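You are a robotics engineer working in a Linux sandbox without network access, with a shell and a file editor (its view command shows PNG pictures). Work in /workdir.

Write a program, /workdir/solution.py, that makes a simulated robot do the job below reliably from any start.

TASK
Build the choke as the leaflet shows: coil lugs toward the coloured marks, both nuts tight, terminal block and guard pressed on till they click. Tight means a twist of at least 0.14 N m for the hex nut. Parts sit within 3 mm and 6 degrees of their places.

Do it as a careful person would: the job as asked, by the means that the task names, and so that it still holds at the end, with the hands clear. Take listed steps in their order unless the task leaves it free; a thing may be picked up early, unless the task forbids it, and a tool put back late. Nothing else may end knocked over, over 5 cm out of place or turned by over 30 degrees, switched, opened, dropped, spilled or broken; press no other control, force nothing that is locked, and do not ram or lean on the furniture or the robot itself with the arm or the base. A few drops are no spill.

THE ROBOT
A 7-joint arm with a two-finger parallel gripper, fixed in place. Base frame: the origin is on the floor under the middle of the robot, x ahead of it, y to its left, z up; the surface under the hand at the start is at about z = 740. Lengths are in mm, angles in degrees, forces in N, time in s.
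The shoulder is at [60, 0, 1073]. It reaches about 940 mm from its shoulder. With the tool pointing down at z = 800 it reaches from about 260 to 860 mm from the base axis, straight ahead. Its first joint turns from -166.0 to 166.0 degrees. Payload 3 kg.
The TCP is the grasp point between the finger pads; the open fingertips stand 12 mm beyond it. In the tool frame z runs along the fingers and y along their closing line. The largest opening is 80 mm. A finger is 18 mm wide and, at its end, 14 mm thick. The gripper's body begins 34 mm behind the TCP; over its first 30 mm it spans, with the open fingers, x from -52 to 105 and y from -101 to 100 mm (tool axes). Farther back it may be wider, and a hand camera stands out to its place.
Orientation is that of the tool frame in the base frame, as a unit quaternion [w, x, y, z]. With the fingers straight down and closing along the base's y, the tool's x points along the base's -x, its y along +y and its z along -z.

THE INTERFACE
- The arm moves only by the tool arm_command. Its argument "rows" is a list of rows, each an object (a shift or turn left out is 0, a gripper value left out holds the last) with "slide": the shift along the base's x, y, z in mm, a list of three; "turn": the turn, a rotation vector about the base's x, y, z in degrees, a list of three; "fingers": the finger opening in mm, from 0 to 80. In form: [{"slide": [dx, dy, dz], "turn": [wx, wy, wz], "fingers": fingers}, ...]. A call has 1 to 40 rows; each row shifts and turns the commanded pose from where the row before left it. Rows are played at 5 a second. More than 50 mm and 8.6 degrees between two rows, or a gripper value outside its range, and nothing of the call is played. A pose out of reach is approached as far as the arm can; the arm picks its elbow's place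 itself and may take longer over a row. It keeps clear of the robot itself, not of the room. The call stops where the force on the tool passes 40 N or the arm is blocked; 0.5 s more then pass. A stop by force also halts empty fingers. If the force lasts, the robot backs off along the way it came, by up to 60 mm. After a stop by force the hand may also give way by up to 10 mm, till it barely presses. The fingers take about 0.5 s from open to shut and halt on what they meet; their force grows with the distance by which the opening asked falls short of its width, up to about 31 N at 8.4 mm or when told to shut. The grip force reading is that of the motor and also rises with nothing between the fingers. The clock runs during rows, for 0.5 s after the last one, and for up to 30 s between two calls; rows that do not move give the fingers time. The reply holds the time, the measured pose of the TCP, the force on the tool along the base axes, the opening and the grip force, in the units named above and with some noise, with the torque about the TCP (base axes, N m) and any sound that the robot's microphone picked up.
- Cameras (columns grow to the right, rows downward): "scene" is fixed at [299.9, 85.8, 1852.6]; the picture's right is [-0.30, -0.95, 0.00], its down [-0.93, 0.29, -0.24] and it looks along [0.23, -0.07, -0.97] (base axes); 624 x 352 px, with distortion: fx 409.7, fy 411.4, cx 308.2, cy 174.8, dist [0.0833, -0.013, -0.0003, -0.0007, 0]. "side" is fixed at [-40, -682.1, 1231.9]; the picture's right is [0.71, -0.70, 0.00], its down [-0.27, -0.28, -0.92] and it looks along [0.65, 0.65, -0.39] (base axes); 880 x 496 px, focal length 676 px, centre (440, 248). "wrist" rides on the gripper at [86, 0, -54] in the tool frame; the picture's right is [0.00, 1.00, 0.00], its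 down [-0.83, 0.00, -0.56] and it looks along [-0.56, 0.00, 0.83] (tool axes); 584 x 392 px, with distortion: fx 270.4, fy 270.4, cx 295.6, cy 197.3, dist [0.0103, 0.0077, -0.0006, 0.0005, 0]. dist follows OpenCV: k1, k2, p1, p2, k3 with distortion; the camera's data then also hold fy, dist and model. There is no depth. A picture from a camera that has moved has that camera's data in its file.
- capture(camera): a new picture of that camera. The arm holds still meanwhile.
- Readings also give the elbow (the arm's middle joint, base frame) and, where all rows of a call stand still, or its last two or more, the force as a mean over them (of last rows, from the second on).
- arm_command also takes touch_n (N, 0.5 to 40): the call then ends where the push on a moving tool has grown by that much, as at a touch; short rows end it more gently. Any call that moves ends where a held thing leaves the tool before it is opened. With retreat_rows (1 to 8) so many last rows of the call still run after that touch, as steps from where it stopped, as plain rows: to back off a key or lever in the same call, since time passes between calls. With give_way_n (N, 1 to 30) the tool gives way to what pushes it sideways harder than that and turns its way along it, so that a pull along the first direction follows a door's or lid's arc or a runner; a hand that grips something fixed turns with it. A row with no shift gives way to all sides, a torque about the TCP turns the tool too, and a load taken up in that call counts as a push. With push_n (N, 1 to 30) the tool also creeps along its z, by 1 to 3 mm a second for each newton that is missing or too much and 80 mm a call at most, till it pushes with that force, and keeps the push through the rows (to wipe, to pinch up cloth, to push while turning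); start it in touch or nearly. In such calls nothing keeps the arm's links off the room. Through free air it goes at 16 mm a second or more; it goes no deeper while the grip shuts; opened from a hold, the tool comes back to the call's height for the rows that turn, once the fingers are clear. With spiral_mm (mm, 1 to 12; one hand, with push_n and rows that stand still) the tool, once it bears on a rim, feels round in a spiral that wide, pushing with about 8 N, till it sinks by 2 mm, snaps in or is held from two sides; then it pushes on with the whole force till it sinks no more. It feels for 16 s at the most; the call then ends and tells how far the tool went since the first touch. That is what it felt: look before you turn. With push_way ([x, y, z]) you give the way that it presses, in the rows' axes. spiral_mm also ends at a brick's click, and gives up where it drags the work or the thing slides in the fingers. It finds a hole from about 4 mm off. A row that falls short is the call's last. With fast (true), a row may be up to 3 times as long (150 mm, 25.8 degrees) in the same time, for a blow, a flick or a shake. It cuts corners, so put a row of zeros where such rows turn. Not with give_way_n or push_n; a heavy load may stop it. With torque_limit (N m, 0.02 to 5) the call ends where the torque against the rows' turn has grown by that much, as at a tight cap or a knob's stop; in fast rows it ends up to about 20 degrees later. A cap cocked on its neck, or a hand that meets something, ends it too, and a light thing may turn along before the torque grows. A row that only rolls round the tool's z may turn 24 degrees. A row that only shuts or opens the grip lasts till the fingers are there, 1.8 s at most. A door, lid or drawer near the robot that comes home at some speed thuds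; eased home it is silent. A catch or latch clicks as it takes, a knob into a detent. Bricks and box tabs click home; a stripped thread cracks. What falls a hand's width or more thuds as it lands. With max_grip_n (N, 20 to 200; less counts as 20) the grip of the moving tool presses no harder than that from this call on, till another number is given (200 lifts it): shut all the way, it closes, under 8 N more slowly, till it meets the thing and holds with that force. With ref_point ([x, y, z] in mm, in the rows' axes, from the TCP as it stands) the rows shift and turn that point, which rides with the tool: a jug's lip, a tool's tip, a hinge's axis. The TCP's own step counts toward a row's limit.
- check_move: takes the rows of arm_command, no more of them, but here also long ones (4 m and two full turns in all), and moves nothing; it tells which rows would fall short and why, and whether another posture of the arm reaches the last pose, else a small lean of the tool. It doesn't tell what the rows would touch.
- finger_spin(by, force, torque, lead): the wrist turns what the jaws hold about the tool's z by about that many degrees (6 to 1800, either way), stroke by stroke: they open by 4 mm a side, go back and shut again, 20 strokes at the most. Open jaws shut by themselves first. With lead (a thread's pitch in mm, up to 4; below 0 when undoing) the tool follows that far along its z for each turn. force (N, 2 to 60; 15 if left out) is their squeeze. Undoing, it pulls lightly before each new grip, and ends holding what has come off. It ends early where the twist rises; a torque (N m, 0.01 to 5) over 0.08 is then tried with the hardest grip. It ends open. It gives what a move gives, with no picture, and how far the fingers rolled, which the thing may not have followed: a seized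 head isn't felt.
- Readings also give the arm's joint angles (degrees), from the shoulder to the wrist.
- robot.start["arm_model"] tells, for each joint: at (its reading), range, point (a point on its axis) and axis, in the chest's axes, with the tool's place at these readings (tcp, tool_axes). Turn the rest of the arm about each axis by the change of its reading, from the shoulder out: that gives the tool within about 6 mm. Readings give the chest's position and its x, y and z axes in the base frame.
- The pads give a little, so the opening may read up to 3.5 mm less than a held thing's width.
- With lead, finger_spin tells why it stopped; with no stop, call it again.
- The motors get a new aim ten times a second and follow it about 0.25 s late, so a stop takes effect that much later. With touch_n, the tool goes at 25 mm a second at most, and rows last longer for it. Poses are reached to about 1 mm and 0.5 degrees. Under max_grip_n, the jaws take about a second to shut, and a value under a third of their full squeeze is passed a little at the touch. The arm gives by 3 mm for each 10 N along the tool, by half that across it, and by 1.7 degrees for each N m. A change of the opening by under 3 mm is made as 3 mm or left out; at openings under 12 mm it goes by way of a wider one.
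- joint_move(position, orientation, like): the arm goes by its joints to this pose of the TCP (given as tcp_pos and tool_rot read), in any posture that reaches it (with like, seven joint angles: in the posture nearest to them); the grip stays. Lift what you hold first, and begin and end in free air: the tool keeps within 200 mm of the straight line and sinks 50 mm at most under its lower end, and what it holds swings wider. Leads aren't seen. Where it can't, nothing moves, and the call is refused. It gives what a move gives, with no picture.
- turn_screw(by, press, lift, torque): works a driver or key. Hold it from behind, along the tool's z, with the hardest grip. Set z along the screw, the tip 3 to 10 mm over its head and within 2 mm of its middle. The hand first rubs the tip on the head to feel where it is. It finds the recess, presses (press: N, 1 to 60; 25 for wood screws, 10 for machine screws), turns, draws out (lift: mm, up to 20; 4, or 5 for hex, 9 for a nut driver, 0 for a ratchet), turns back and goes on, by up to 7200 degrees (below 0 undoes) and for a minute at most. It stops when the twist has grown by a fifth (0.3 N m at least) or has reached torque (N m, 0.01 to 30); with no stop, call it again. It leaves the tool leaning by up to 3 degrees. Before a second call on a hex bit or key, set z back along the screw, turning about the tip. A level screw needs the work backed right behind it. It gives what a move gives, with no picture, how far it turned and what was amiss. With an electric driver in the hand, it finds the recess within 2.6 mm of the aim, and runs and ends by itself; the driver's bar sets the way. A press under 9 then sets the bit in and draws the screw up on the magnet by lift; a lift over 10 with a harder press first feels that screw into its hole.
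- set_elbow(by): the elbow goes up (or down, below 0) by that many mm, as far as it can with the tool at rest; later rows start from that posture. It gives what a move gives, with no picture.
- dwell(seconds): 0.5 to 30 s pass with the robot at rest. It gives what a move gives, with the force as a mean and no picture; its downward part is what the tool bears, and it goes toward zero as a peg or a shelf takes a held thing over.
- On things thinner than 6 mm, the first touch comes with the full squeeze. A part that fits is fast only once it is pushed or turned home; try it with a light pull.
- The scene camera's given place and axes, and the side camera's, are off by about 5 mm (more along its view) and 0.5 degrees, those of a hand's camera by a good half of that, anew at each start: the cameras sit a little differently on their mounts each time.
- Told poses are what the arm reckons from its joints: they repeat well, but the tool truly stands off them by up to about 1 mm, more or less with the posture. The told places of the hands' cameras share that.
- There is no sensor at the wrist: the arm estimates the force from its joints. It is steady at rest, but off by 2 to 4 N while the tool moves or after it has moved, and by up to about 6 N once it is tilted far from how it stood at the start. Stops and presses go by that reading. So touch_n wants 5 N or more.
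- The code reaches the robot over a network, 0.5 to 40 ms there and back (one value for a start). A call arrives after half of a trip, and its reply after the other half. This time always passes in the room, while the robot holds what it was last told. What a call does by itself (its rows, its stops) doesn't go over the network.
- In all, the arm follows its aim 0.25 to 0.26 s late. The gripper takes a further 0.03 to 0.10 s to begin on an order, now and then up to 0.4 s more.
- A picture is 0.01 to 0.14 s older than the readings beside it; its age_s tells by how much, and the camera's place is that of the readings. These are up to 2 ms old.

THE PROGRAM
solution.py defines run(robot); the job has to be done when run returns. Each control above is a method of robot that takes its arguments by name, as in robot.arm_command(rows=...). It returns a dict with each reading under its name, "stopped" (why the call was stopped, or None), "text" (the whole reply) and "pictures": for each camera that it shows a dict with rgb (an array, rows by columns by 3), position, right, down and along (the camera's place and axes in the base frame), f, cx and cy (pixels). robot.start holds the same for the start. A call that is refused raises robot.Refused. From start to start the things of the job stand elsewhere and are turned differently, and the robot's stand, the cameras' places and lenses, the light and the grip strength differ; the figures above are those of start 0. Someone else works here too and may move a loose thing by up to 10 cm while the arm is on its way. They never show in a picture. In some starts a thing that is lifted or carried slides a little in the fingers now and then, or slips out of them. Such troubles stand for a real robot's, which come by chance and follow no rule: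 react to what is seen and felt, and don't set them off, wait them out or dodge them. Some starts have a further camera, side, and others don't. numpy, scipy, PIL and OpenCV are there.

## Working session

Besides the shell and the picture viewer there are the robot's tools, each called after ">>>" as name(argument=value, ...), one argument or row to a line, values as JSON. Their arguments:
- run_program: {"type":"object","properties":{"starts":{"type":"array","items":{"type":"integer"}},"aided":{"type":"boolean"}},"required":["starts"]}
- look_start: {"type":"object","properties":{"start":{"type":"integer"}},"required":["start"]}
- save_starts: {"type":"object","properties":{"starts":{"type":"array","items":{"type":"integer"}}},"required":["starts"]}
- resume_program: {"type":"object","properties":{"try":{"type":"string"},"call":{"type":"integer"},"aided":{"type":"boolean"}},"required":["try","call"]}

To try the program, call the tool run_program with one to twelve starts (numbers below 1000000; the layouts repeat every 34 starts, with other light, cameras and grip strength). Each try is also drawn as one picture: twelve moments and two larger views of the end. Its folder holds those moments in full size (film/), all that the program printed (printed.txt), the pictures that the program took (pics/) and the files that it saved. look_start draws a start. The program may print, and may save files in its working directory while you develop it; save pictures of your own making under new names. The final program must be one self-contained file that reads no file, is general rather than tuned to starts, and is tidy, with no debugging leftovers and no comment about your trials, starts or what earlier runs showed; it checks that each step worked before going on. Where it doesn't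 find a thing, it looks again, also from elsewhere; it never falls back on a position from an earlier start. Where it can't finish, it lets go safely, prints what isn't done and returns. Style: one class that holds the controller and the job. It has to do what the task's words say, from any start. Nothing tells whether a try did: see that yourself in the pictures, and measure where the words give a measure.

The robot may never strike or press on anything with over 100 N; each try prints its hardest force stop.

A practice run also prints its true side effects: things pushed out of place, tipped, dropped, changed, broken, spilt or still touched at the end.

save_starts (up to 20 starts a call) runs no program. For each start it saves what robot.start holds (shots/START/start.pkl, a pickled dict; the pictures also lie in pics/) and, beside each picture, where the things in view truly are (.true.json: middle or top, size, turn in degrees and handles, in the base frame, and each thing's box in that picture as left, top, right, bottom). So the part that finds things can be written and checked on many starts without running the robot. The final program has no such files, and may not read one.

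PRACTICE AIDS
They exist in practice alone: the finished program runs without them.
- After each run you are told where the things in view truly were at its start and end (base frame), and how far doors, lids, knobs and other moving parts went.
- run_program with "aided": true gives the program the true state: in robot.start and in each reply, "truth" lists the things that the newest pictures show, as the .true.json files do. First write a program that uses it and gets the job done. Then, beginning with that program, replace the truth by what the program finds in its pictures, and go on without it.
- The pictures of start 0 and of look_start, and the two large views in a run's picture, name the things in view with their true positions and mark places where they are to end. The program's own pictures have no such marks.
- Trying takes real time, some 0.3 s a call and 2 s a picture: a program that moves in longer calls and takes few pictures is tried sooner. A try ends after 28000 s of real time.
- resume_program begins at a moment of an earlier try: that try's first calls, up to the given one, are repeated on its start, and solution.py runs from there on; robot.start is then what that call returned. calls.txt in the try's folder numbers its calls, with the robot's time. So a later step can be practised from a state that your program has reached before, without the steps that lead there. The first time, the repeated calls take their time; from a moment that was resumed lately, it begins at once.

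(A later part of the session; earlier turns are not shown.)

```bash
cd /workdir && ls && cat n.sh && wc -l src/*.py && ls runs | tail -30
```

```text
M0.npy
M1.npy
__pycache__
cal0.pkl
dev.py
devsol.py
dry.py
ed.py
f2.py
f3.py
f4.py
f_control_old.py
final.py
fitdims.py
geo.py
keep.py
log0.pkl
log1.pkl
mk.py
mkworld.py
n.sh
ph.py
pics
plot.py
r2
runs
shots
show.py
sol.py
solution.py
src
src_020
src_022
start0
surv.py
sv.py
t1.py
t2.py
t3.py
t4.py
tr.py
v
why.py
x.py
#!/bin/bash
# n.sh RUN_START regex [after] [max]
d=$(ls -d /workdir/runs/*_start$1|tail -1); grep -E -A${3:-0} ${B:+-B$B} "${2:-.}" $d/notes.txt | grep -v '^--' | head -${4:-60} | sed -E 's/ cpu[0-9]+//; s/ +/ /g' | cut -c1-${W:-170}
   212 src/a_geometry.py
   193 src/b_parts.py
   146 src/c_vision.py
   209 src/d_search.py
    72 src/e_arm.py
  1234 src/f_control.py
  2066 total
022_start24
022_start25
022_start29
022_start30
022_start31
022_start33
023_start11
023_start12
023_start13
023_start20
023_start27
023_start28
023_start31
023_start35
023_start48
023_start56
023_start6
023_start66
024_start36
024_start37
024_start38
024_start39
024_start41
024_start42
024_start43
024_start44
024_start47
024_start49
024_start50
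024_start51
```

```bash
cd /workdir && cat src/f_control.py | sed -n 1,620p
```

```text
# ---------------------------------------------------------------- the controller and the job

TOUCH = 8.  # N
STANDOFF = 55.
FAR_OUT = 780.  # from the shoulder's axis
LEAST_PAD_AREA = 35.  # square mm
ALL_LEANS = (0, *(side * lean for lean in (10, 18, 25, 32, 39, 46, 55, 62, 69) for side in (-1, 1)))


class ChokeBuilder:
    """Moves the robot, keeps track of what is where, and does the job.

    A method raises RuntimeError where something goes wrong that another attempt may mend.
    """

    def __init__(self, robot):
        self.robot = robot
        self.arm = make_arm(robot.start)
        self.read(robot.start)
        self.aim = self.tool
        self.mount = np.eye(4)
        self.grey = np.array([130., 127., 121.])
        self.bench = 740.
        self.boards = []
        self.things = []
        self.lost = []
        self.doubted = []
        self.barred = []
        self.sweeps = self.setbacks = 0
        self.core = None
        self.built = {}
        self.done = set()
        self.held = self.grasp = self.width = None
        self.clicked = False

    # ------------------------------------------------------------ moving

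    def read(self, reply):
        w, x, y, z = reply['tool_rot']
        self.tool = pose(Rotation.from_quat([x, y, z, w]).as_matrix(), reply['tcp_pos'])
        self.opening = reply['gripper_width']
        self.reply = reply

    def follow(self, path, opening=None, **options):
        """Plays a list of tool poses, one a row.  Tells whether the call ran to its end."""
        for first in range(0, len(path), 40):
            part = path[first:first + 40]
            steps = [step_between(a, b) for a, b in zip([self.aim] + part, part)]
            rows = [{'slide': s[:3].tolist(), 'turn': s[3:].tolist()} for s in steps]
            if opening is not None:
                rows[0]['fingers'] = float(np.clip(opening, 0, 80))
            self.read(self.robot.arm_command(rows=rows, **options))
            ended = not self.reply['stopped'] and np.linalg.norm(step_between(self.tool, part[-1])) < 6
            self.aim = part[-1] if ended else self.stopping_place([self.aim] + part)
            self.note_stop(ended)
            self.check_hold()
            if not ended:
                return False
        return True

    def stopping_place(self, path):
        """The commanded pose after a stop: the point of the path that is next to the tool."""
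        fine = [path[0]] + [T for a, b in zip(path, path[1:]) for T in self.line(a, b, .4, .4)]
        nearest = min(fine, key=lambda T: gap(T, self.tool) + 30 * np.abs(T - self.tool)[:3, :3].max())
        return nearest if np.linalg.norm(step_between(nearest, self.tool)) < 3 else self.tool

    @staticmethod
    def line(A, B, stride=25., degrees=6.):
        step = step_between(A, B)
        count = int(max(np.linalg.norm(step[:3]) / stride, np.linalg.norm(step[3:]) / degrees)) + 1
        return [stepped(A, step * k / count) for k in range(1, count + 1)]

    def move(self, goal, stride=20., **options):
        return self.follow(self.line(self.aim, goal, stride), **options)

    def rise(self, height, stride=20., **options):
        return self.move(shift(z=height) @ self.aim, stride, **options)

    def set_fingers(self, opening):
        self.follow([self.aim], opening)

    def grip(self, width):
        """Shuts the fingers, again if a jolt halts them.  Tells whether they squeeze something of about that width."""
        any(self.follow([self.aim], 0) for _ in range(3))
        self.note('grip', self.opening, self.reply['grasp_force'])
        return -1.9 < self.opening - width < 1.4 and self.reply['grasp_force'] > 10

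    def settle(self, goal):
        """Comes down to a pose as exactly as the friction in the joints lets it."""
        end = goal
        for attempt in range(8):
            start = shift(z=3) @ end
            if not self.follow(self.line(self.aim, start, 15) + [start] + self.line(start, end, 2)):
                raise RuntimeError('the hand met something on its way')
            error = step_between(self.tool, goal)
            self.note('settle', error)
            if max(np.linalg.norm(error[:2]), abs(error[5]) * self.held.shape.radius / 80) < .3 + attempt / 30:
                break
            end = stepped(end, .7 * error)
        self.aim = self.tool

    def arc(self, a, b):
        """Poses from one set of polar values to another, starting and ending gently."""
        rough = [from_polar(self.arm, a + (b - a) * k / 8) for k in range(9)]
        steps = np.array([step_between(A, B) for A, B in zip(rough, rough[1:])])
        stride, degrees = (36, 7) if self.held else (46, 8)
        length = 8 * max(np.linalg.norm(steps[:, :3], axis=1).max() / stride,
                         np.linalg.norm(steps[:, 3:], axis=1).max() / degrees)
        if length < .01:
            return []
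        count = int(length) + 3
        speeds = np.minimum(1, np.minimum(np.arange(1, count + 1), np.arange(count, 0, -1)) / 3)
        if speeds.sum() < length:
            speeds = np.insert(speeds, count // 2, 1.)
        return [from_polar(self.arm, a + (b - a) * k) for k in np.cumsum(speeds) / speeds.sum()]

    def route(self, start, goal, opening):
        """The lowest clear way up, across and down to a pose, or None."""
        a, b = polar(self.arm, start), polar(self.arm, goal)
        lowest = max(a[2], b[2])
        if gap(start, goal) > 70:
            lowest = max(lowest, self.bench + (110 if self.held else 85))
        for radius, lift in [(radius, lift) for radius in (1000, 620, 480) for lift in (0, 30, 60, 100, 150, 220)]:
            stops = [np.r_[v[0], min(v[1], r), lowest + lift, v[3:]]
                     for v, r in ((a, 1000), (a, radius), (b, radius), (b, 1000))]
            across = [T for u, v in zip(stops, stops[1:]) for T in self.arc(u, v)]
            path = self.arc(a, stops[0]) + across + self.arc(stops[-1], b) or [goal]
            if all(self.room(T, opening, carrying=True) > 8 for T in across) and self.reaches(path[1:] + [goal]).min() > -3:
                return path
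        return None

    def mend_posture(self):
        """Brings the arm back to its usual posture, elbow up, if it has drifted from it and there is room."""
        now, usual = np.array(self.reply['joint angles']), postures(self.arm, [self.aim])[0][0]
        if abs(now - usual)[2] > 25 and usual[3] < self.arm.range[3, 1] - 2:
            turns, places = forward(self.arm, np.linspace(now, usual, 7))[:2]
            if all(self.room(pose(R, p), self.opening, carrying=True) > 20 for R, p in zip(turns, places)):
                x, y, z, w = Rotation.from_matrix(self.aim[:3, :3]).as_quat()
                self.read(self.robot.joint_move(position=self.aim[:3, 3].tolist(), orientation=[w, x, y, z],
                                                like=usual.tolist()))
                self.note('posture', now.round(), np.round(self.reply['joint angles']), step_between(self.aim, self.tool), self.reply['stopped'])
                self.aim = self.stopping_place([self.aim])
                self.check_hold()

    def low_way(self, goal):
        """The first stretch of the way to a higher pose, for as far as the held part can be carried low."""
        a, b = polar(self.arm, self.aim), polar(self.arm, goal)
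        for share in np.linspace(1, .2, 9) if self.held and b[2] > a[2] + 20 else ():
            path = self.arc(a, np.r_[a[:2] + share * (b - a)[:2], a[2], b[3:]])
            if path and all(self.room(T, self.opening, carrying=True) > 12 for T in path[::-1]) \
                    and self.reaches(path).min() > 0 and self.route(path[-1], goal, self.opening):
                return path
        return []

    def paced(self, path, opening):
        """A path with more rows where it passes close to something, so that the hand goes slowly there."""
        rooms = [self.room(T, opening, carrying=True) for T in [self.aim] + path]
        return [T for A, B, a, b in zip([self.aim] + path, path, rooms, rooms[1:])
                for T in self.line(A, B, max(10, 2 * min(a, b)), 8.5)]

    def travel(self, goal, opening=None):
        self.mend_posture()
        low, widest = self.low_way(goal), max(self.opening, opening or 0)
        path = self.route(low[-1] if low else self.aim, goal, widest)
        if path is None:
            raise RuntimeError('there is no clear way for the arm')
        if not self.follow(self.paced(low + path, widest) + [goal], opening):
            self.barred.append(goal)
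            raise RuntimeError('the arm was stopped on its way')

    # ------------------------------------------------------------ what the hand can do where

    @property
    def ground(self):
        """What a loose part may lie on."""
        plate = [thing('plate', self.core.pose, PLATE, margin=self.core.margin)] if self.core else []
        return [thing('bench', shift(z=self.bench), BENCH, margin=.6)] + self.boards + plate

    def others(self, *but):
        return [o for o in self.things if o is not self.held and not any(o is b for b in but)]

    def loose(self):
        return [o for o in self.others() if o.kind in PARTS and not o.seated]

    def room(self, T, opening, but=None, carrying=False, things=None):
        """The room that the hand has at pose T, beyond what it should leave around everything."""
        jaws = fingers(round(opening))
        least = 30.
        for other in self.ground + self.others() if things is None else things:
            least = min(least, clearance(PALM, T, other.shape, other.pose) - max(other.margin, 2.5))
            if other is not but:
                least = min(least, clearance(jaws, T, other.shape, other.pose) - other.margin)
            if carrying and self.held:
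                least = min(least, clearance(self.held.shape, T @ inv(self.grasp), other.shape, other.pose))
            if least < -12:
                break
        return least

    def free_above(self, T, opening, but=None, things=None):
        """Whether the hand can come straight down to pose T, and has not been stopped there before."""
        if any(gap(T, B) < 15 and np.linalg.norm(step_between(T, B)[3:]) < 14 for B in self.barred[-4:]):
            return False
        return all(self.room(shift(z=h) @ T, opening, but, things=things) > -.2
                   for h in np.arange(0, max(self.bench + STUD_TOP + 25 - T[2, 3], 1), 11))

    def reaches(self, poses, but=None):
        """For each pose, the degrees that the joints have to spare; below 0 if the arm can't be there."""
        joints, spare = postures(self.arm, poses)
        balls = forearms(self.arm, joints).reshape(-1, 3)
        for other in self.ground + self.others(but):
            local = apply(inv(other.pose), balls)
            hit = ((local > other.shape.low - FOREARM_RADIUS) & (local < other.shape.high + FOREARM_RADIUS)).all(1)
            if hit.any():
                hit[hit] = outside(other.shape, local[hit]) < FOREARM_RADIUS
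                spare[hit.reshape(len(spare), -1).any(1)] = -10.
        return spare

    def grasps(self, part, leans):
        """The ways to take a part as it lies, the cheapest first.  G is the tool's pose in the part's frame."""
        spec, R = KINDS[part.kind], part.pose[:3, :3]
        found = []
        for line, width, at in spec.grips:
            if abs(R @ line @ UP) > .45:
                continue
            down = -upward(part)
            if abs(down @ line) > .1:
                continue
            for y in (line, -line):
                for lean in leans:
                    z = rotation(y * lean) @ down
                    G = pose(np.array([np.cross(y, z), y, z]).T, at - PAD_MIDDLE * z)
                    beyond = (apply(G, fingers(round(width)).corners) @ down).max() - np.abs(spec.half * down).sum()
                    short = 2 if np.abs(spec.half * down).sum() > 5 and not (lean and part.kind == 'nut') else .7
                    G = shift(*-down * max(0, beyond + short)) @ G
                    if apply(part.pose @ G, PALM.corners)[:, 2].min() > self.bench:
                        found.append(SimpleNamespace(G=G, width=width, lean=lean, cost=abs(lean) / 10))
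        ends = [T for g in found for T in (part.pose @ g.G, part.pose @ g.G @ shift(z=-STANDOFF),
                                           shift(z=STANDOFF) @ part.pose @ g.G)]
        spare = self.reaches(ends, but=part).reshape(-1, 3).min(1) if found else []
        for g, degrees in zip(found, spare):
            g.cost += max(0, 14 - degrees) / 4
        return sorted((g for g, degrees in zip(found, spare) if degrees > 3), key=lambda g: g.cost)

    def fit_fingers(self, part, g):
        """Draws a grasp back till the fingers clear the ground, and picks the opening.

        Adds to the grasp's cost, and tells whether it can be used.
        """
        near = [o for o in self.ground + self.others() if gap(o.pose, part.pose) < o.shape.radius + 320]
        back = unit(part.pose[2, :3] - g.G[:3, 1] * (part.pose[2, :3] @ g.G[:3, 1]))
        for slack in (14, 9, 5):
            opening, G = min(g.width + slack, 80), g.G
            for _ in range(3):
                short = -min(clearance(fingers(round(opening)), part.pose @ G, o.shape, o.pose) - o.margin
                             for o in self.ground)
                G = shift(*back * max(short, 0)) @ G
            covered = pad_area(part.kind, G)
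            T = part.pose @ G
            if (covered > LEAST_PAD_AREA
                    and all(self.room(T @ shift(z=-h), opening, part, things=near) > -.2 for h in (0, 4, 8, 13, 20, 30, 42))
                    and all(self.free_above(T @ shift(z=-h), opening, part, near) for h in (0, STANDOFF))):
                tight = 4 - self.room(T, opening, part, things=[o for o in near if o.margin > 1])
                g.G, g.opening = G, opening
                g.cost += (14 - slack) / 6 + max(0, 105 - covered) / 25 + max(0, tight) / 4
                return True
        return False

    def way_on(self, step, G, opening, but=None):
        """How to bring a part that is held as G onto the core: (cost, which like pose, height to let go at), or None."""
        seat, spec = self.core.pose @ step.seat, KINDS[step.kind]
        to_rim = step.rim - step.seat[2, 3] + spec.half[2]
        if any(clearance(spec.shape, shift(z=h) @ seat, o.shape, o.pose) < 0
               for o in self.loose() if o is not but for h in np.arange(0, to_rim + 30, 6)):
            return None
        sinking = np.linspace(to_rim - 4, 0, int(to_rim / 3))
        lifts = {'collar': sinking, 'coil': sinking, 'yoke': (2, 0), 'nut': [THREAD_START]}.get(step.kind, [0])
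        built = [self.core] + list(self.built.values())
        ways = []
        for S in spec.alike:
            T = seat @ S @ G
            if T[2, 2] > -.8:
                continue
            lift = None
            for h in lifts:
                if (self.room(shift(z=h) @ T, opening, things=built) < 0
                        or self.room(shift(z=h) @ T, opening, things=self.others(but, *built)) < 0):
< truncated lines 288-381 >
...) for side in (-1, 1)):
                if flips_needed(part.kind, up) < flips:
                    for tilt in {'nut': (25, 33), 'coil': (0, 15, 28)}.get(part.kind, (0,)):
                        tipped = rotation(unit(np.cross(up, now)) * tilt) @ up
                        lean = angle(g.G[:3, 2], -tipped)
                        options.append((max(abs(g.lean), lean) / 10 + tilt / 20, g, up, tipped))
        usable = ((g, up, tipped) for _, g, up, tipped in sorted(options, key=lambda option: option[0])
                  if angle(g.G[:3, 2], -tipped) < 75 and (hasattr(g, 'opening') or self.fit_fingers(part, g)))
        for g, g.up, tipped in islice(usable, 12):
            g.release = self.plan_set_down(part, g.G, g.width + 8, g.up, tipped, step)
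            if g.release is not None:
                return g
        return None

    def slid(self, part, motion):
        """Where a part comes to lie after a level motion; None if it would meet a board's edge or another thing."""
        near = [(o, min(4, clearance(part.shape, part.pose, o.shape, o.pose) - 1.5)) for o in self.others(part)]
        count = int(np.abs(apply(motion(1) @ part.pose, part.shape.corners) - apply(part.pose, part.shape.corners)).max() / 3)
        T = part.pose
        for k in range(count + 1):
            T = motion(1 / (count + 1)) @ T
            points = apply(T, part.shape.frame)
            levels = ground_level(self.ground, points, 3)
            if (levels > points[:, 2] + 4).any() or any(clearance(part.shape, T, o.shape, o.pose, 5) < least
                                                        for o, least in near):
                return None
            if np.ptp(levels) > 1 or (points[:, 2] - levels).min() > 2:
                T = lay_down(part.shape, T, self.ground)
        return lay_down(part.shape, lay_down(part.shape, T, self.ground), self.ground)

    def pushes(self, part, at, motion):
        """Poses of the shut fingers just behind a point of a part, for pushing it through a motion."""
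        ahead = unit(apply(motion(.01), at) - at)
        points = apply(part.pose, part.shape.frame)
        points = points[np.abs((points - at) @ np.cross(UP, ahead)) < 16]
        depth = (points - at) @ ahead
        behind, top = at + ahead * depth.min(), points[depth < depth.min() + 6, 2].max()
        poses = []
        for lean in (0, -15, 15, -30, 30):
            for a in (0, 180, 90, 270):
                R = turn('z', heading(ahead) + a) @ DOWN @ turn('y', lean)
                tips = apply(R, np.concatenate(fingers(0).solids[:2]))
                low = lowest_point(tips)
                T = shift(*behind - low - ahead * (((tips - low) @ ahead).max() + 4)) @ R
                track = np.concatenate([apply(motion(share), tips + T[:3, 3]) for share in np.linspace(0, 1, 7)])
                level = ground_level(self.ground, track).max() + 2
                if level + 3 < top:
                    poses.append(shift(z=level - behind[2]) @ T)
        return poses

    def drags(self, part, at, opening):
        """Poses of the fingertips on top of a part, over a point of it."""
        top = at + part.pose[:3, :3] @ (upward(part) * KINDS[part.kind].half)
        turned = [turn('z', heading(top - self.arm.points[0]) + a) @ DOWN @ turn('y', lean)
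                  for lean in (0, -20, 20, -31, 31, -38, 38, -48, 48) for a in range(0, 360, 30)]
        return [shift(*top - lowest_point(apply(R, fingers(opening).corners))) @ R for R in turned]

    def slides(self, part):
        """Level motions for a part, the simplest first: (whether it is dragged, where it is touched, the motion).

        A long part that is touched near one end swings about the other, or about a corner that it lies against.
        """
        middle = part.pose[:3, 3]
        axes = [unit(side * axis * (1, 1, 0)) for axis in part.pose[:3, :3].T for side in (1, -1) if abs(axis[2]) < .6]
        inward = unit((self.arm.points[0] - middle) * (1, 1, 0))
        compass = [rotation(a * UP) @ inward for a in (0, 40, -40, 90, -90, 135, -135, 180)]
        ends = [side * part.pose[:3, 0] * KINDS[part.kind].half[0] for side in (1, -1)]
        options = [(length + 90 * dragged, dragged, middle, level_motion(middle, length * direction, 0))
                   for length in (36, 60, 90, 130) for dragged in (False, True)
                   for direction in (compass if dragged else axes)]
        options += [(cost + 2 * abs(a), dragged, middle + share * end, level_motion(middle - pivot * end, 0 * end, a))
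                    for cost, dragged, share, pivot in ((60, False, .65, 1), (150, True, .65, 1), (170, True, .5, .6),
                                                        (250, True, 0, 1), (270, True, 0, .6))
                    for end in ends if np.hypot(*end[:2]) > 40 for a in (20, -20, 35, -35, 55, -55)]
        return [option[1:] for option in sorted(options, key=lambda option: option[0])]

    def plan_slide(self, part, step):
        """A way to push or drag a part to where it can be taken, even if it stops a little short; or None.

        For a part that lies far out, it will do to bring it nearer.
        """
        def takeable(lying):
            return self.supposing(part, lying, lambda: self.plan_move(part, step))

        def nearer(lying):
            return FAR_OUT < polar(self.arm, part.pose)[1] > polar(self.arm, lying)[1] + 15

        for will_do in (takeable, nearer):
            for dragged, at, motion in self.slides(part):
                opening = 14 if dragged and part.kind != 'nut' and motion(1)[0, 1] == 0 else 0
                starts = self.drags(part, at, opening) if dragged else self.pushes(part, at, motion)
                lying = self.slid(part, lambda share: motion(.8 * share)) if starts else None
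                if lying is None or not will_do(lying) or not dragged and self.slid(part, motion) is None:
                    continue
                hand = level_motion(at, apply(motion(1), at) - at, 0) if dragged else motion
                stations = [shift(z=STANDOFF), shift(z=25), shift(), hand(.5), hand(1), shift(z=30) @ hand(1)]
                spare = self.reaches([S @ T for T in starts for S in stations], part).reshape(len(starts), -1).min(1)
                for T, degrees in zip(starts, spare):
                    if (degrees > 1 and all(self.room(S @ T, opening, but=part) > 0 for S in stations)
                            and all(self.free_above(S @ T, opening, but=part) for S in (shift(), hand(1)))):
                        return SimpleNamespace(start=T, motion=hand, opening=opening, dragged=dragged, lying=lying)
        return None

    # ------------------------------------------------------------ looking

    def snap(self):
        view = make_view(self.robot.capture(camera='wrist')['pictures']['wrist'], self.mount, self.opening)
        self.tool = view.tool
        if self.held:
            self.held.pose = self.tool @ inv(self.grasp)
            view.blockers = [thing(self.held.kind, self.held.pose)]
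        return view

    def look_at(self, point, distance, roll=0., pitch=0., but=None):
        """A picture of a point, from as near to the wanted place as the arm and the room allow."""
        out = point - self.arm.points[0]
        options = sorted(((abs(r) / 30 + abs(p) / 12 + d / 25, r, p, d) for r in range(-90, 91, 30)
                          for p in (-24, -12, 0, 12, 24) for d in (0, 35, 70, 130)), key=lambda o: o[0])
        poses = []
        for _, r, p, d in options:
            R = turn('z', heading(out) + roll + r) @ DOWN @ turn('y', pitch + p)
            poses.append(shift(*point) @ R @ pose(CAMERA[:3, :3]) @ shift(z=-distance - d) @ inv(CAMERA))
        around = point + np.array([(x, y, 6) for x in (-12, 12) for y in (-12, 12)])
        screens = [o for o in self.others(but) if outside(o.shape, apply(inv(o.pose), [point]))[0] > 6]
        poses = [T for T, spare in zip(poses, self.reaches(poses)) if spare > 6]
        for must_clear in (screens, []):
            for T in poses:
                if self.room(T, 80, carrying=True) > 12 and self.free_above(T, 80) and not any(
                        hidden(o.shape, apply(inv(o.pose) @ T, CAMERA[:3, 3]), apply(inv(o.pose), around), 0).any()
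                        for o in must_clear):
                    self.travel(T, None if self.held else 80)
                    return self.snap()
        raise RuntimeError('there is no place to look from')

    def overview(self, azimuth, radius, tilt):
        """A picture from high over the bench, with the camera so far out from the shoulder and tilted outward."""
        poses = [shift(*self.arm.points[0, :2], self.bench + 345) @ turn('z', azimuth) @ shift(radius - less)
                 @ turn('y', -tilt) @ turn('z', 90) @ turn('x', 180) @ inv(CAMERA) for less in range(0, 161, 20)]
        for T, spare in zip(poses, self.reaches(poses)):
            if spare > 5 and self.room(T, 80) > 10:
                self.travel(T, 80)
                break
        return self.snap()

    def plans(self, views, middle, size):
        """A function that lays the views onto a plane at some height over the bench."""
        return lru_cache(None)(lambda level, cell: from_above(views, ground_grid(middle, (size, size), cell),
                                                              self.bench + level))

    def measure(self, kind, T, views, but=None):
        """Fits a thing of some kind to the views, from pose T and from the turns of it that look nearly the same."""
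        spec, others = KINDS[kind], self.others(but)
        views = best_views(views, spec.shape, T, 3 if spec.grips else 8)

        def fitted(start):
            if spec.grips:
                return fit_part(spec.shape, start, views, self.ground, others)
            return fit(spec.shape, start, views, (6, 4, 2.5, 1.5), LEVEL, others)

        first = fitted(T)
        fits = [first] + [fitted(first.pose @ turn('z', a)) for a in spec.near if first.share > .15]
        for f in fits:
            if kind == 'core' and not shows_marks(views, thing(kind, f.pose), self.grey):
                f.proof = -np.inf
        best = max(fits, key=lambda f: f.proof)
        found = thing(kind, best.pose, margin={'core': 2., 'leaflet': 8.}.get(kind, .6 if 'board' in kind else 3.))
        found.share, found.proof = best.share, best.proof / len(spec.shape.points)
        found.proof /= 1 + sum(o.kind == kind and overlap(o.shape, o.pose, found.shape, found.pose) for o in self.doubted)
        if kind == 'bar':  # any two long edges would pass for its sides
            found.proof *= min(1, best.crosswise / .5) ** 2
        if kind == 'yoke' and (np.abs(apply(inv(self.core.pose), best.pose[:3, 3])) < PLATE.high + (0, 0, 30)).all():
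            found.proof *= .6  # so would those of the core's plate
        if kind == 'coil':
            hues = hues_at(views, apply(found.pose, WINDING), others + [found], self.grey)
            found.colour = max(hues, key=hues.get) if max(hues.values()) > .25 else None
        return found

    def taken(self, kind, T):
        """Whether a thing of this kind at pose T would be inside something that is known."""
        rivals = self.others() + (self.boards if 'board' in kind or kind == 'leaflet' else [])
        return any(overlap(KINDS[kind].shape, T, o.shape, o.pose) for o in rivals)

    def leads(self, kind, lie, views, plan_at, most):
        """The likeliest things of a kind that the views show lying in a certain way."""
        spec, found = KINDS[kind], []
        raised = kind in PARTS or kind == 'spanner'
        points, directions, level = top_edges(spec.shape, lie)
        rest = -apply(lie, spec.shape.corners)[:, 2].min()
        plan = plan_at(8 * round((level + rest + 4 * raised) / 8), 4 if spec.shape.radius > 190 else 2)
        ways = sum((lie @ S @ inv(lie))[2, 2] > .9 for S in spec.alike)
        ways *= len(spec.near) + 1 if abs(lie[2, 2]) > .9 else 1
        for score, x, y, a in likely_places(plan, points, directions, 360 / ways)[:150]:
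            plain = sum(o.share > (.6 if kind in PARTS and len(views) > 3 else .25) for o in found)
            if plain == most or len(found) > most + 10 or score < .3:
                break
            z = ground_level(self.ground, np.array([[x, y, 0]]))[0] if raised else self.bench
            T = shift(x, y, z + rest) @ turn('z', a) @ lie
            if kind == 'leaflet' and T[:2, 1] @ (x, y) < 0:
                T = T @ turn('z', 180)
            if 200 < np.hypot(x, y) < 1020 and painted_as(spec, T, plan, self.grey) and not self.taken(kind, T):
                found.append(self.measure(kind, lay_down(spec.shape, T, self.ground) if raised else T, views))
                found[-1].rank = score + min(found[-1].proof, .8)
        return [o for o in found if o.proof > (.2 if len(views) > 2 and kind != 'core' else .11)]

    def missing(self, kind):
        return KINDS[kind].count - sum(o.kind == kind for o in self.boards + self.things)

    def find_missing(self, kinds, views, plan_at, any_way=False, least_share=0.):
        """Searches the views for the things of some kinds that aren't known, and adds what it finds."""
        for kind in kinds:
            spec = KINDS[kind]
            missing = self.missing(kind)
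            lies = spec.lies if any_way else spec.lies[:2 if kind in ('nut', 'yoke') else 1]
            leads = [o for lie in lies if missing > 0
                     for o in self.leads(kind, lie, views, plan_at, missing + (6 if kind == 'nut' else 1))]
            for found in sorted(leads, key=lambda o: -o.rank):
                if missing and found.share > least_share and not self.taken(kind, found.pose):
                    (self.boards if 'board' in kind else self.things).append(found)
                    self.note('found', kind, found.colour, untwist(found.pose), found.share, found.proof)
                    missing -= 1

    def forget(self, part):
        self.things = [o for o in self.things if o is not part]
        self.built = {name: o for name, o in self.built.items() if o is not part}
        self.done &= set(self.built)
        self.lost.append(part)

    def forget_moved(self, views):
        """Forgets the loose parts that the views should show but don't.  Tells whether there were any."""
        gone = [o for o in self.loose() if best_views(views, o.shape, o.pose, 1, .8, self.others(o))
                and min(gap(view.camera, o.pose) for view in views) < 380
                and self.measure(o.kind, o.pose, views, but=o).share < .28]
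        for part in gone:
            self.note('gone', part.kind, part.pose[:3, 3])
            self.forget(part)
        return bool(gone)

    def find_core(self):
        """Looks to either side, farther and farther, till the core is seen.  Gives the views by their azimuth."""
        start = polar(self.arm, self.tool)[0]
```

```bash
cd /workdir && sed -n 286,383p src/f_control.py
```

```text
                if (self.room(shift(z=h) @ T, opening, things=built) < 0
                        or self.room(shift(z=h) @ T, opening, things=self.others(but, *built)) < 0):
                    break
                lift = h
            if lift is not None:
                spare = self.reaches([shift(z=lift) @ T, shift(z=160 - step.seat[2, 3] + spec.half[2]) @ T], but).min()
                if spare > 3:
                    ways.append((lift / 15 + max(0, (70 if step.kind == 'nut' else 14) - spare) / 12, S, lift))
        return min(ways, key=lambda way: way[0], default=None)

    def leans_for(self, step):
        """The leans with which a part may be held for its step.  Small and pressed ones lean only if the arm has to."""
        upright = from_polar(self.arm, [*polar(self.arm, self.core.pose @ step.seat @ DOWN)[:3], 0, 0, 0])
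        return ALL_LEANS[:5] if step.kind in ('collar', 'coil', 'yoke') or self.reaches([upright])[0] < 5 else (0,)

    def plan_direct(self, part, step):
        """The best grasp with which the part can go straight onto the core, or None."""
        if flips_needed(part.kind, upward(part)):
            return None
        best = None
        for g in self.grasps(part, self.leans_for(step)):
            if best and g.cost >= best.cost:
                break
            if g.width == KINDS[part.kind].grips[0][1] and self.fit_fingers(part, g):
                way = self.way_on(step, g.G, g.width + 8, but=part)
                if way:
                    g.cost += way[0]
                    best = g if best is None or g.cost < best.cost else best
        return best

    def free_spots(self, part):
        """Places on the boards, away from the bench's edge, to set a part down; the roomiest and handiest first."""
        spots = np.array([apply(board.pose, (x, y * np.sign(board.pose[:2, 1] @ board.pose[:2, 3]), BOARD_TOP))
                          for board in self.boards for x in range(-105, 106, 30) for y in range(-30, 91, 30)])
        if not self.boards:
            return []
        clutter = np.concatenate([apply(o.pose, o.shape.frame[::4]) for o in self.others(part)])
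        free = np.linalg.norm(spots[:, None, :2] - clutter[:, :2], axis=2).min(1)
        radius = np.linalg.norm(spots[:, :2] - self.arm.points[0, :2], axis=1)
        cost = np.maximum(0, 140 - free) + np.abs(radius - 560) / 4 + np.linalg.norm(spots - part.pose[:3, 3], axis=1) / 20
        chosen = []
        for spot in spots[np.argsort(cost)]:
            if len(chosen) < 12 and all(np.linalg.norm(spot - other) > 50 for other in chosen):
                chosen.append(spot)
        return chosen

    def plan_set_down(self, part, G, opening, up, tipped, step=None):
        """The tool's pose for letting a part, held as G, go on a board so that it comes to lie with an axis up.

        tipped: the direction in the part that points up as it is let go.  With a step, the part has to be of use there.
        """
        rests = [turn('z', yaw) @ pose(rotation(swing(tipped, UP))) for yaw in range(0, 360, 20)]
        body, jaws, palm = (apply(rests[0] @ T, shape.corners)[:, 2].min() for T, shape in
                            ((np.eye(4), part.shape), (G, fingers(round(opening))), (G, PALM)))
        height = max(-body, .8 - jaws, 4 - palm)
        if height + body > 4:
            return None
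        trials = 0
        for spot in self.free_spots(part):
            poses = [shift(*spot + height * UP) @ R for R in rests]
            spare = np.minimum(*(self.reaches([P @ G @ shift(z=-d) for P in poses], part) for d in (0, 50)))
            turned = [abs(polar(self.arm, P @ G)[3] - polar(self.arm, part.pose @ G)[3]) for P in poses]
            for k in np.argsort(np.array(turned) / 10 - np.minimum(spare, 30)):
                lying = shift(*spot) @ pose(rotation(swing(poses[k][:3, :3] @ up, UP)) @ poses[k][:3, :3])
                lying = shift(z=spot[2] - apply(lying, part.shape.corners)[:, 2].min()) @ lying
                if (spare[k] > 5 and ground_level(self.ground, apply(lying, 1.1 * part.shape.corners)).min() > spot[2] - 1
                        and all(clearance(part.shape, lying, o.shape, o.pose) > 18 for o in self.others(part))
                        and self.room(poses[k] @ G, opening, things=self.others(part)) > 3
                        and all(self.free_above(poses[k] @ G @ shift(z=-d), opening, things=self.others(part)) for d in (0, 45))):
                    if step is None or self.supposing(part, lying, lambda: self.plan_use(part, step)):
                        return poses[k] @ G
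                    trials += 1
                    if trials == 12:
                        return None
        return None

    @staticmethod
    def supposing(part, lying, plan):
        """What a function would plan if a part lay in a certain pose."""
        now, part.pose = part.pose, lying
        result = plan()
        part.pose = now
        return result

    def plan_use(self, part, step):
        return self.plan_move(part, step) if flips_needed(part.kind, upward(part)) else self.plan_direct(part, step)

    def plan_move(self, part, step=None):
        """A grasp, and a pose to let go at, that bring a part onto free ground and more nearly upright; or None."""
        now = upward(part)
        flips = flips_needed(part.kind, now)
        options = []
        for g in self.grasps(part, ALL_LEANS):
            if not flips:
                options.append((g.cost, g, now, now))
            for up in (side * np.cross(now, g.G[:3, 1]) for side in (-1, 1)):
                if flips_needed(part.kind, up) < flips:
                    for tilt in {'nut': (25, 33), 'coil': (0, 15, 28)}.get(part.kind, (0,)):
```

```bash
cd /workdir && sed -n 618,930p src/f_control.py
```

```text
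    def find_core(self):
        """Looks to either side, farther and farther, till the core is seen.  Gives the views by their azimuth."""
        start = polar(self.arm, self.tool)[0]
        views = {}
        for radius in (370, 520):
            for k in (0, 1, -1, 2, -2, 3, -3, 4, -4, 5, -5):
                azimuth = start - 25 * k * (1 if start > 0 else -1)
                if abs(azimuth) < 110:
                    view = views[azimuth, radius] = self.overview(azimuth, radius, 12)
                    middle = apply(view.camera, (0, -100, 345))
                    self.find_missing(['core'], list(views.values()), self.plans(list(views.values()), middle, 900))
                    if self.things:
                        self.core = self.things[0]
                        return views
        raise RuntimeError('the core is not to be seen')

    def sweep(self, seen=()):
        """Pictures of the whole bench round the core, near and far; from other places each time."""
        azimuth, radius = polar(self.arm, self.core.pose)[:2]
        side = 1 if polar(self.arm, self.aim)[0] > azimuth else -1
        wider = 1 + .2 * (self.sweeps % 3)
        self.sweeps += 1
        near = [(azimuth + side * wider * a, 370, 12) for a in (50, 25, 0, -25, -50)]
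        far = [(azimuth + side * wider * a, max(radius + 90, 570), 23) for a in (-45, -27, -9, 9, 27, 45)]
        return [self.overview(*place) for place in near + far
                if not any(abs(a - place[0]) < 12 and r == place[1] for a, r in seen)]

    def survey(self):
        """Finds the core, how the camera sits on the hand, and everything else on the bench."""
        self.boards, self.things, self.core = [], [], None
        seen = self.find_core()
        views = list(seen.values()) + self.sweep(seen)
        self.core.pose = self.measure('core', self.core.pose, views, but=self.core).pose
        self.calibrate(views, views)
        plan_at = self.plans(views, self.core.pose[:3, 3], 1400)
        self.find_missing(FURNITURE[:2], views, plan_at)
        if self.boards:
            self.grey = np.median(np.concatenate([colours_at(views, apply(o.pose, o.shape.inner))
                                                  for o in self.boards]), 0)
        self.find_missing(FURNITURE[2:], views, plan_at)
        middle = apply(self.core.pose, (0, 0, 55))
        self.calibrate([self.look_at(middle, distance, roll, pitch, but=self.core) for distance, roll, pitch in
                        ((240, -70, 0), (230, -30, 25), (260, 0, -10), (230, 40, 25), (240, 80, 0))], views)
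        self.find_missing(PARTS, views, self.plans(views, self.core.pose[:3, 3], 1400))
        if any(map(self.missing, KINDS)):
            self.search_bench()

    def calibrate(self, views, earlier):
        """Measures how the camera sits on the hand from views of the core, and corrects some earlier views."""
        T, mount, share = calibrate(self.core.shape, self.core.pose, views, self.mount)
        self.note('calibrated', untwist(mount), untwist(T), share, self.grey)
        if share < .3:
            raise RuntimeError('the core is not where it seemed to be')
        self.core.pose, self.mount = T, mount
        for view in earlier:
            view.camera = view.told @ mount

    def search_bench(self):
        """Looks all over the bench, and then at the core, for whatever is missing."""
        views = self.sweep()
        self.forget_moved(views)
        self.find_missing(FURNITURE + PARTS, views, self.plans(views, self.core.pose[:3, 3], 1500), any_way=True)
        self.lost = [thing(kind, self.core.pose @ shift(x)) for kind in PARTS if self.missing(kind) for x in (-65, 65)]
        if not self.search_lost():
            self.doubted = []

    def search_lost(self):
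        """Looks round the places where parts were that have slipped or been moved.  Tells whether it found them."""
        kinds = {o.kind for o in self.lost}
        while self.lost:
            middle, kind = np.r_[self.lost[0].pose[:2, 3], self.bench + 40], self.lost[0].kind
            views = [self.look_at(middle, 270, roll, pitch, but=self.core) for roll, pitch in ((-75, 10), (0, 30), (75, 10))]
            self.forget_moved(views)
            plan_at = self.plans(views, middle, 600)
            self.find_missing(PARTS, views, plan_at, any_way=True, least_share=.66)
            if self.missing(kind):
                self.find_fallen(kind, views, plan_at, middle)
            self.lost = [o for o in self.lost if self.missing(o.kind)
                         and (o.kind != kind or np.linalg.norm(o.pose[:2, 3] - middle[:2]) > 80)]
        return not any(map(self.missing, kinds))

    def find_fallen(self, kind, views, plan_at, middle):
        """Searches round a point for a part that may also lean on something or lie on top of it, and adds it."""
        spec, known = KINDS[kind], [o for o in self.others() if gap(o.pose, shift(*middle)) < 300 + o.shape.radius]
        leads = [o for lie in spec.lies for o in self.leads(kind, lie, views, plan_at, 2)]
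        starts = [shift(z=h) @ self.core.pose @ step.seat for step in STEPS for h in range(0, 70, 6)
                  if step.kind == kind and step.name not in self.built]
        for view in sorted(views, key=lambda view: view.camera[2, 2]):
            if any(o.share > .66 for o in leads):
                break
            starts += [shift(*d * unit(T[:3, 3] - view.camera[:3, 3])) @ T
                       for _, T in likely_poses(spec, view, middle, known + self.boards, self.grey)[:40]
                       for d in range(-24, 25, 8)]
            fits = [fit(spec.shape, T, views, (5,), others=known) for T in starts
                    if apply(T, spec.shape.corners)[:, 2].min() > self.bench - 10]
            tilted = [self.measure(kind, f.pose, views) for f in sorted(fits, key=lambda f: -f.proof)[:12]]
            leads += [o for o in tilted if o.share > .5 and o.proof > .2
                      and any(clearance(o.shape, o.pose, q.shape, q.pose) < 4 for q in known + self.ground)]
            leads, starts = [o for o in leads if not self.taken(kind, o.pose)], []
        self.note('fallen', kind, [(untwist(inv(self.core.pose) @ o.pose).round(), o.share, o.proof) for o in sorted(leads, key=lambda o: -o.proof)[:2]])
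        if leads:
            self.things.append(max(leads, key=lambda o: o.proof))
            self.count_if_seated(self.things[-1])

    def count_if_seated(self, part):
        """Counts a part as put on if it has fallen onto a seat that it suits."""
        for step in STEPS:
            if (step.kind, step.colour) == (part.kind, part.colour) and step.name not in self.built:
                seat = self.core.pose @ step.seat
                off = min((untwist(inv(seat @ S) @ part.pose) for S in KINDS[step.kind].alike), key=np.linalg.norm)
                height, turned = (20, 40) if step.kind == 'nut' else (3, 5)
                if (np.abs(off) < (2.5, 2.5, height, 6, 6, turned)).all():
                    part.pose = part.pose if step.kind == 'nut' else seat
                    self.clicked = False
                    self.count_as_built(step, part)

    def count_as_built(self, step, part):
        part.seated, part.margin = True, .3
        self.built[step.name] = part

    def inspect(self, part):
        """Looks closely at a loose part and what is round it.  Gives the part as it is found, or None."""
        views = []
        for roll in np.roll((0, 70, -70), self.setbacks):
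            views.append(self.look_at(part.pose[:3, 3], 160 + part.shape.radius / 2, roll, but=part))
            self.forget(part)
            self.forget_moved(views)
            plan_at = self.plans(views, part.pose[:3, 3], 240 + 2 * part.shape.radius)
            leads = [self.measure(part.kind, part.pose, views)]
            leads += [o for lie in KINDS[part.kind].lies for o in self.leads(part.kind, lie, views, plan_at, 2)]
            found = max(leads, key=lambda o: o.proof * (.85 if flips_needed(o.kind, upward(o)) else 1))
            self.note('inspect', part.kind, found.colour, untwist(inv(part.pose) @ found.pose), found.share, [(o.pose[2, 2], o.proof) for o in sorted(leads, key=lambda o: -o.proof)[:3]])
            if found.share < (.45 if len(views) == 3 else .3) or found.proof < .08:
                self.doubted.append(part)
                break
            self.lost = [o for o in self.lost if o is not part]
            self.things.append(found)
            part, found.views = found, views
            if found.share > .62 and not self.setbacks:
                break
        self.search_lost()
        return part if any(o is part for o in self.things) else None

    def look_in_hand(self, view):
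        """Measures anew how the held part sits between the fingers."""
        view.blockers = []
        part, expected = self.held, self.tool @ inv(self.grasp)

        def best(starts, reaches):
            return max((fit(part.shape, T, [view], reaches, (3, 1, 3, 1, 5, 1), axes=self.tool[:3, :3]) for T in starts),
                       key=lambda f: f.proof)

        found = best([expected], (8, 5, 3, 2, 1.5))
        if found.share < .55:
            found = best([expected] + [self.tool @ shift(x, 0, z) @ turn('y', a) @ inv(self.grasp) for x in (-5, 0, 5)
                                       for z in (0, 5) for a in (-16, -8, 0, 8, 16)], (8, 5, 3, 2, 1.5))
        found = best([shift(*x * self.tool[:3, 0]) @ found.pose for x in (0, -2.2, 2.2)], (4, 2.5, 1.5))
        self.note('in hand', untwist(inv(expected) @ found.pose), found.share)
        if found.share < .25:
            raise RuntimeError(f'the {part.kind} is not seen in the fingers')
        part.pose, self.grasp = found.pose, inv(found.pose) @ self.tool
        view.blockers = [thing(part.kind, part.pose)]

    # ------------------------------------------------------------ taking and setting down

    def check_hold(self):
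        if self.held and self.opening < self.width - 4:
            part, self.held = self.held, None
            part.pose = self.tool @ inv(self.grasp)
            self.forget(part)
            raise RuntimeError(f'the {part.kind} slipped out of the fingers')

    def check_still_there(self, part):
        view = self.snap()
        if self.forget_moved([view]) or fit(part.shape, part.pose, [view], others=self.others(part)).share < .3:
            raise RuntimeError(f'the {part.kind}, or something near it, has been moved')
        part.views = part.views[-2:] + [view]

    def take(self, part, g):
        """Takes a part and lifts it.  Tells False, with nothing taken, where a nearer look shows it turned otherwise."""
        above = part.pose @ g.G @ shift(z=-STANDOFF)
        self.travel(above, 80 if self.free_above(above, 80) else g.opening)
        self.check_still_there(part)
        found = self.measure(part.kind, part.pose, part.views, but=part)
        change, part.pose = untwist(inv(part.pose) @ found.pose), found.pose
        self.note('before grasp', change, found.share)
        if np.abs(change[:3]).max() > 4 or np.abs(change[3:]).max() > 12:
            return False
        goal = self.above_ground(part.pose @ g.G, g.opening)
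        local = apply(inv(goal) @ part.pose, part.shape.frame)
        clear = FINGERTIP + 5 - local[np.abs(local[:, 0]) < 12, 2].min()
        self.follow([self.aim] + self.line(self.aim, goal @ shift(z=-clear - 8), 20), g.opening)
        self.move(goal @ shift(z=-clear), 5)
        for _ in range(2):
            if self.move(goal, 5, touch_n=TOUCH) or gap(self.tool, goal) < 2:
                break
            self.move(goal @ shift(z=-clear), 8)
        else:
            self.barred.append(goal)
            raise RuntimeError(f'the fingers met something beside the {part.kind}')
        if not self.grip(g.width):
            if self.opening < 3:
                self.doubted.append(part)
                self.forget(part)
            raise RuntimeError(f'the fingers missed the {part.kind}')
        self.held, self.width = part, self.opening
        self.grasp = inv(part.pose) @ self.tool
        self.grasp[:3, 3] += g.G[:3, 1] * (g.G[:3, 1] @ (g.G[:3, 3] - self.grasp[:3, 3]))
        self.grasp[:3, :3] = rotation(swing(self.grasp[:3, 1], g.G[:3, 1])) @ self.grasp[:3, :3]
        self.follow([shift(z=h) @ self.aim for h in (3, 10, 22, 38, 52, 60)])
        return True

    def above_ground(self, T, opening):
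        """A pose of the tool, raised so far that the fingers don't touch the ground."""
        return shift(z=max(0, *(o.margin - clearance(fingers(round(opening)), T, o.shape, o.pose)
                                for o in self.ground))) @ T

    def let_go(self):
        self.held.pose = self.tool @ inv(self.grasp)
        self.held = None
        self.set_fingers(self.opening + 8)

    def set_down(self, release=None, up=None):
        """Sets the held part down on a board, at a planned pose of the tool or else as it hangs now."""
        part = self.held
        if release is None:
            part.pose = self.tool @ inv(self.grasp)
            up = upward(part)
            release = self.plan_set_down(part, self.grasp, self.width + 8, up, up)
            if release is None:
                release = self.plan_set_down(part, self.grasp, self.width + 8, up, self.grasp[:3, :3] @ -UP)
            if release is None:
                raise RuntimeError(f'there is no place to set the {part.kind} down')
        self.travel(shift(z=45) @ release)
        self.move(shift(z=15) @ release, 10)
        self.move(self.above_ground(shift(z=-1.5) @ release, self.width + 8), 3, touch_n=6)
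        self.let_go()
        self.move(self.aim @ shift(z=-45), 12)
        lying = pose(rotation(swing(part.pose[:3, :3] @ up, UP)) @ part.pose[:3, :3], part.pose[:3, 3])
        part.pose, part.views = lay_down(part.shape, lying, self.ground), []

    def slide(self, part, plan):
        """Slides a part over the ground, pushed from behind or dragged under the fingertips."""
        self.travel(shift(z=STANDOFF) @ plan.start, plan.opening)
        self.check_still_there(part)
        if plan.dragged:
            self.move(shift(z=16) @ plan.start, 10)
            self.move(shift(z=-5) @ plan.start, 2, touch_n=6)
        elif not self.move(plan.start, 5, touch_n=TOUCH):
            self.barred.append(plan.start)
            raise RuntimeError(f'the fingers met something beside the {part.kind}')
        count = len(self.line(self.aim, plan.motion(1) @ self.aim, 4, 2))
        path = [plan.motion(k / count) @ self.aim for k in range(1, count + 1)]
        if plan.dragged:
            self.follow(path, push_n=TOUCH, push_way=(-UP).tolist())
            self.aim = self.tool
        else:
            self.follow(path, touch_n=18)
            self.move(plan.motion(-1 / count) @ self.aim)
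        part.pose, part.views = plan.lying, []
        self.rise(30, 10)

    def choose(self, step):
        """The loose part that suits a step best, one that has fallen on the core first; searches where none is known."""
        for _ in range(3):
            parts = [o for o in self.loose() if o.kind == step.kind and (o.colour == step.colour or not o.views)]
            parts.sort(key=lambda o: (o.colour != step.colour, gap(o.pose, self.core.pose)))
            fallen = [o for o in parts if (np.abs(apply(inv(self.core.pose), o.pose[:3, 3])) < PLATE.high + 20)[:2].all()]
            if len(parts) > 1 and step.colour is None:
                return fallen[0] if fallen and self.setbacks < 4 else next(
                    (o for o in parts if self.plan_direct(o, step)), parts[0])
            if parts:
                return parts[0]
            self.search_bench()
        raise RuntimeError(f'no {step.kind} is to be found')

    def fetch(self, step):
        """Takes a part for a step, held so that it can go on.  Moves it, or what is in the way, first if need be."""
        for _ in range(8):
            part = self.inspect(self.choose(step))
            for _ in range(2 if part and part.colour == step.colour else 0):
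                g = self.plan_direct(part, step)
                self.note('direct', g and (g.width, g.lean, g.opening, g.cost))
                if g is None:
                    self.make_way(part, step)
                    break
                if self.take(part, g):
                    return
        raise RuntimeError(f'no {step.kind} could be taken')

    def make_way(self, part, step):
        """Moves a part to where, and turns it to how, it can be taken for its step; or moves a neighbour away."""
        (_, width, at), half = KINDS[step.kind].grips[0], KINDS[step.kind].half
        usual = shift(*at[:2], max(at[2] + PAD_MIDDLE, FINGERTIP + 2 - half[2])) @ DOWN
        seat_free = any(self.way_on(step, usual @ S @ turn('y', lean), width + 8, but=part)
                        for lean in self.leans_for(step) for S in TWO_WAYS)
        spot = part.pose if seat_free else self.core.pose @ step.seat
        near = sorted((o for o in self.loose() if o is not part and gap(o.pose, spot) < o.shape.radius + 150),
                      key=lambda o: gap(o.pose, spot) - o.shape.high[2])
        if seat_free and self.rearrange(part, step):
            return
        for other in near:
            if self.plan_move(other) or self.plan_slide(other, None):
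                other = self.inspect(other)
                if other is None or self.rearrange(other, None):
                    return
        raise RuntimeError(f'the {part.kind} lies so that the hand cannot take it')

    def rearrange(self, part, step):
        """Sets a part down on free ground, or at least slides it to where it can be taken.  Tells whether it did."""
        for _ in range(2):
            g = self.plan_move(part, step)
            self.note('move', part.kind, g and (g.width, g.lean, g.opening, g.up, polar(self.arm, g.release)))
```

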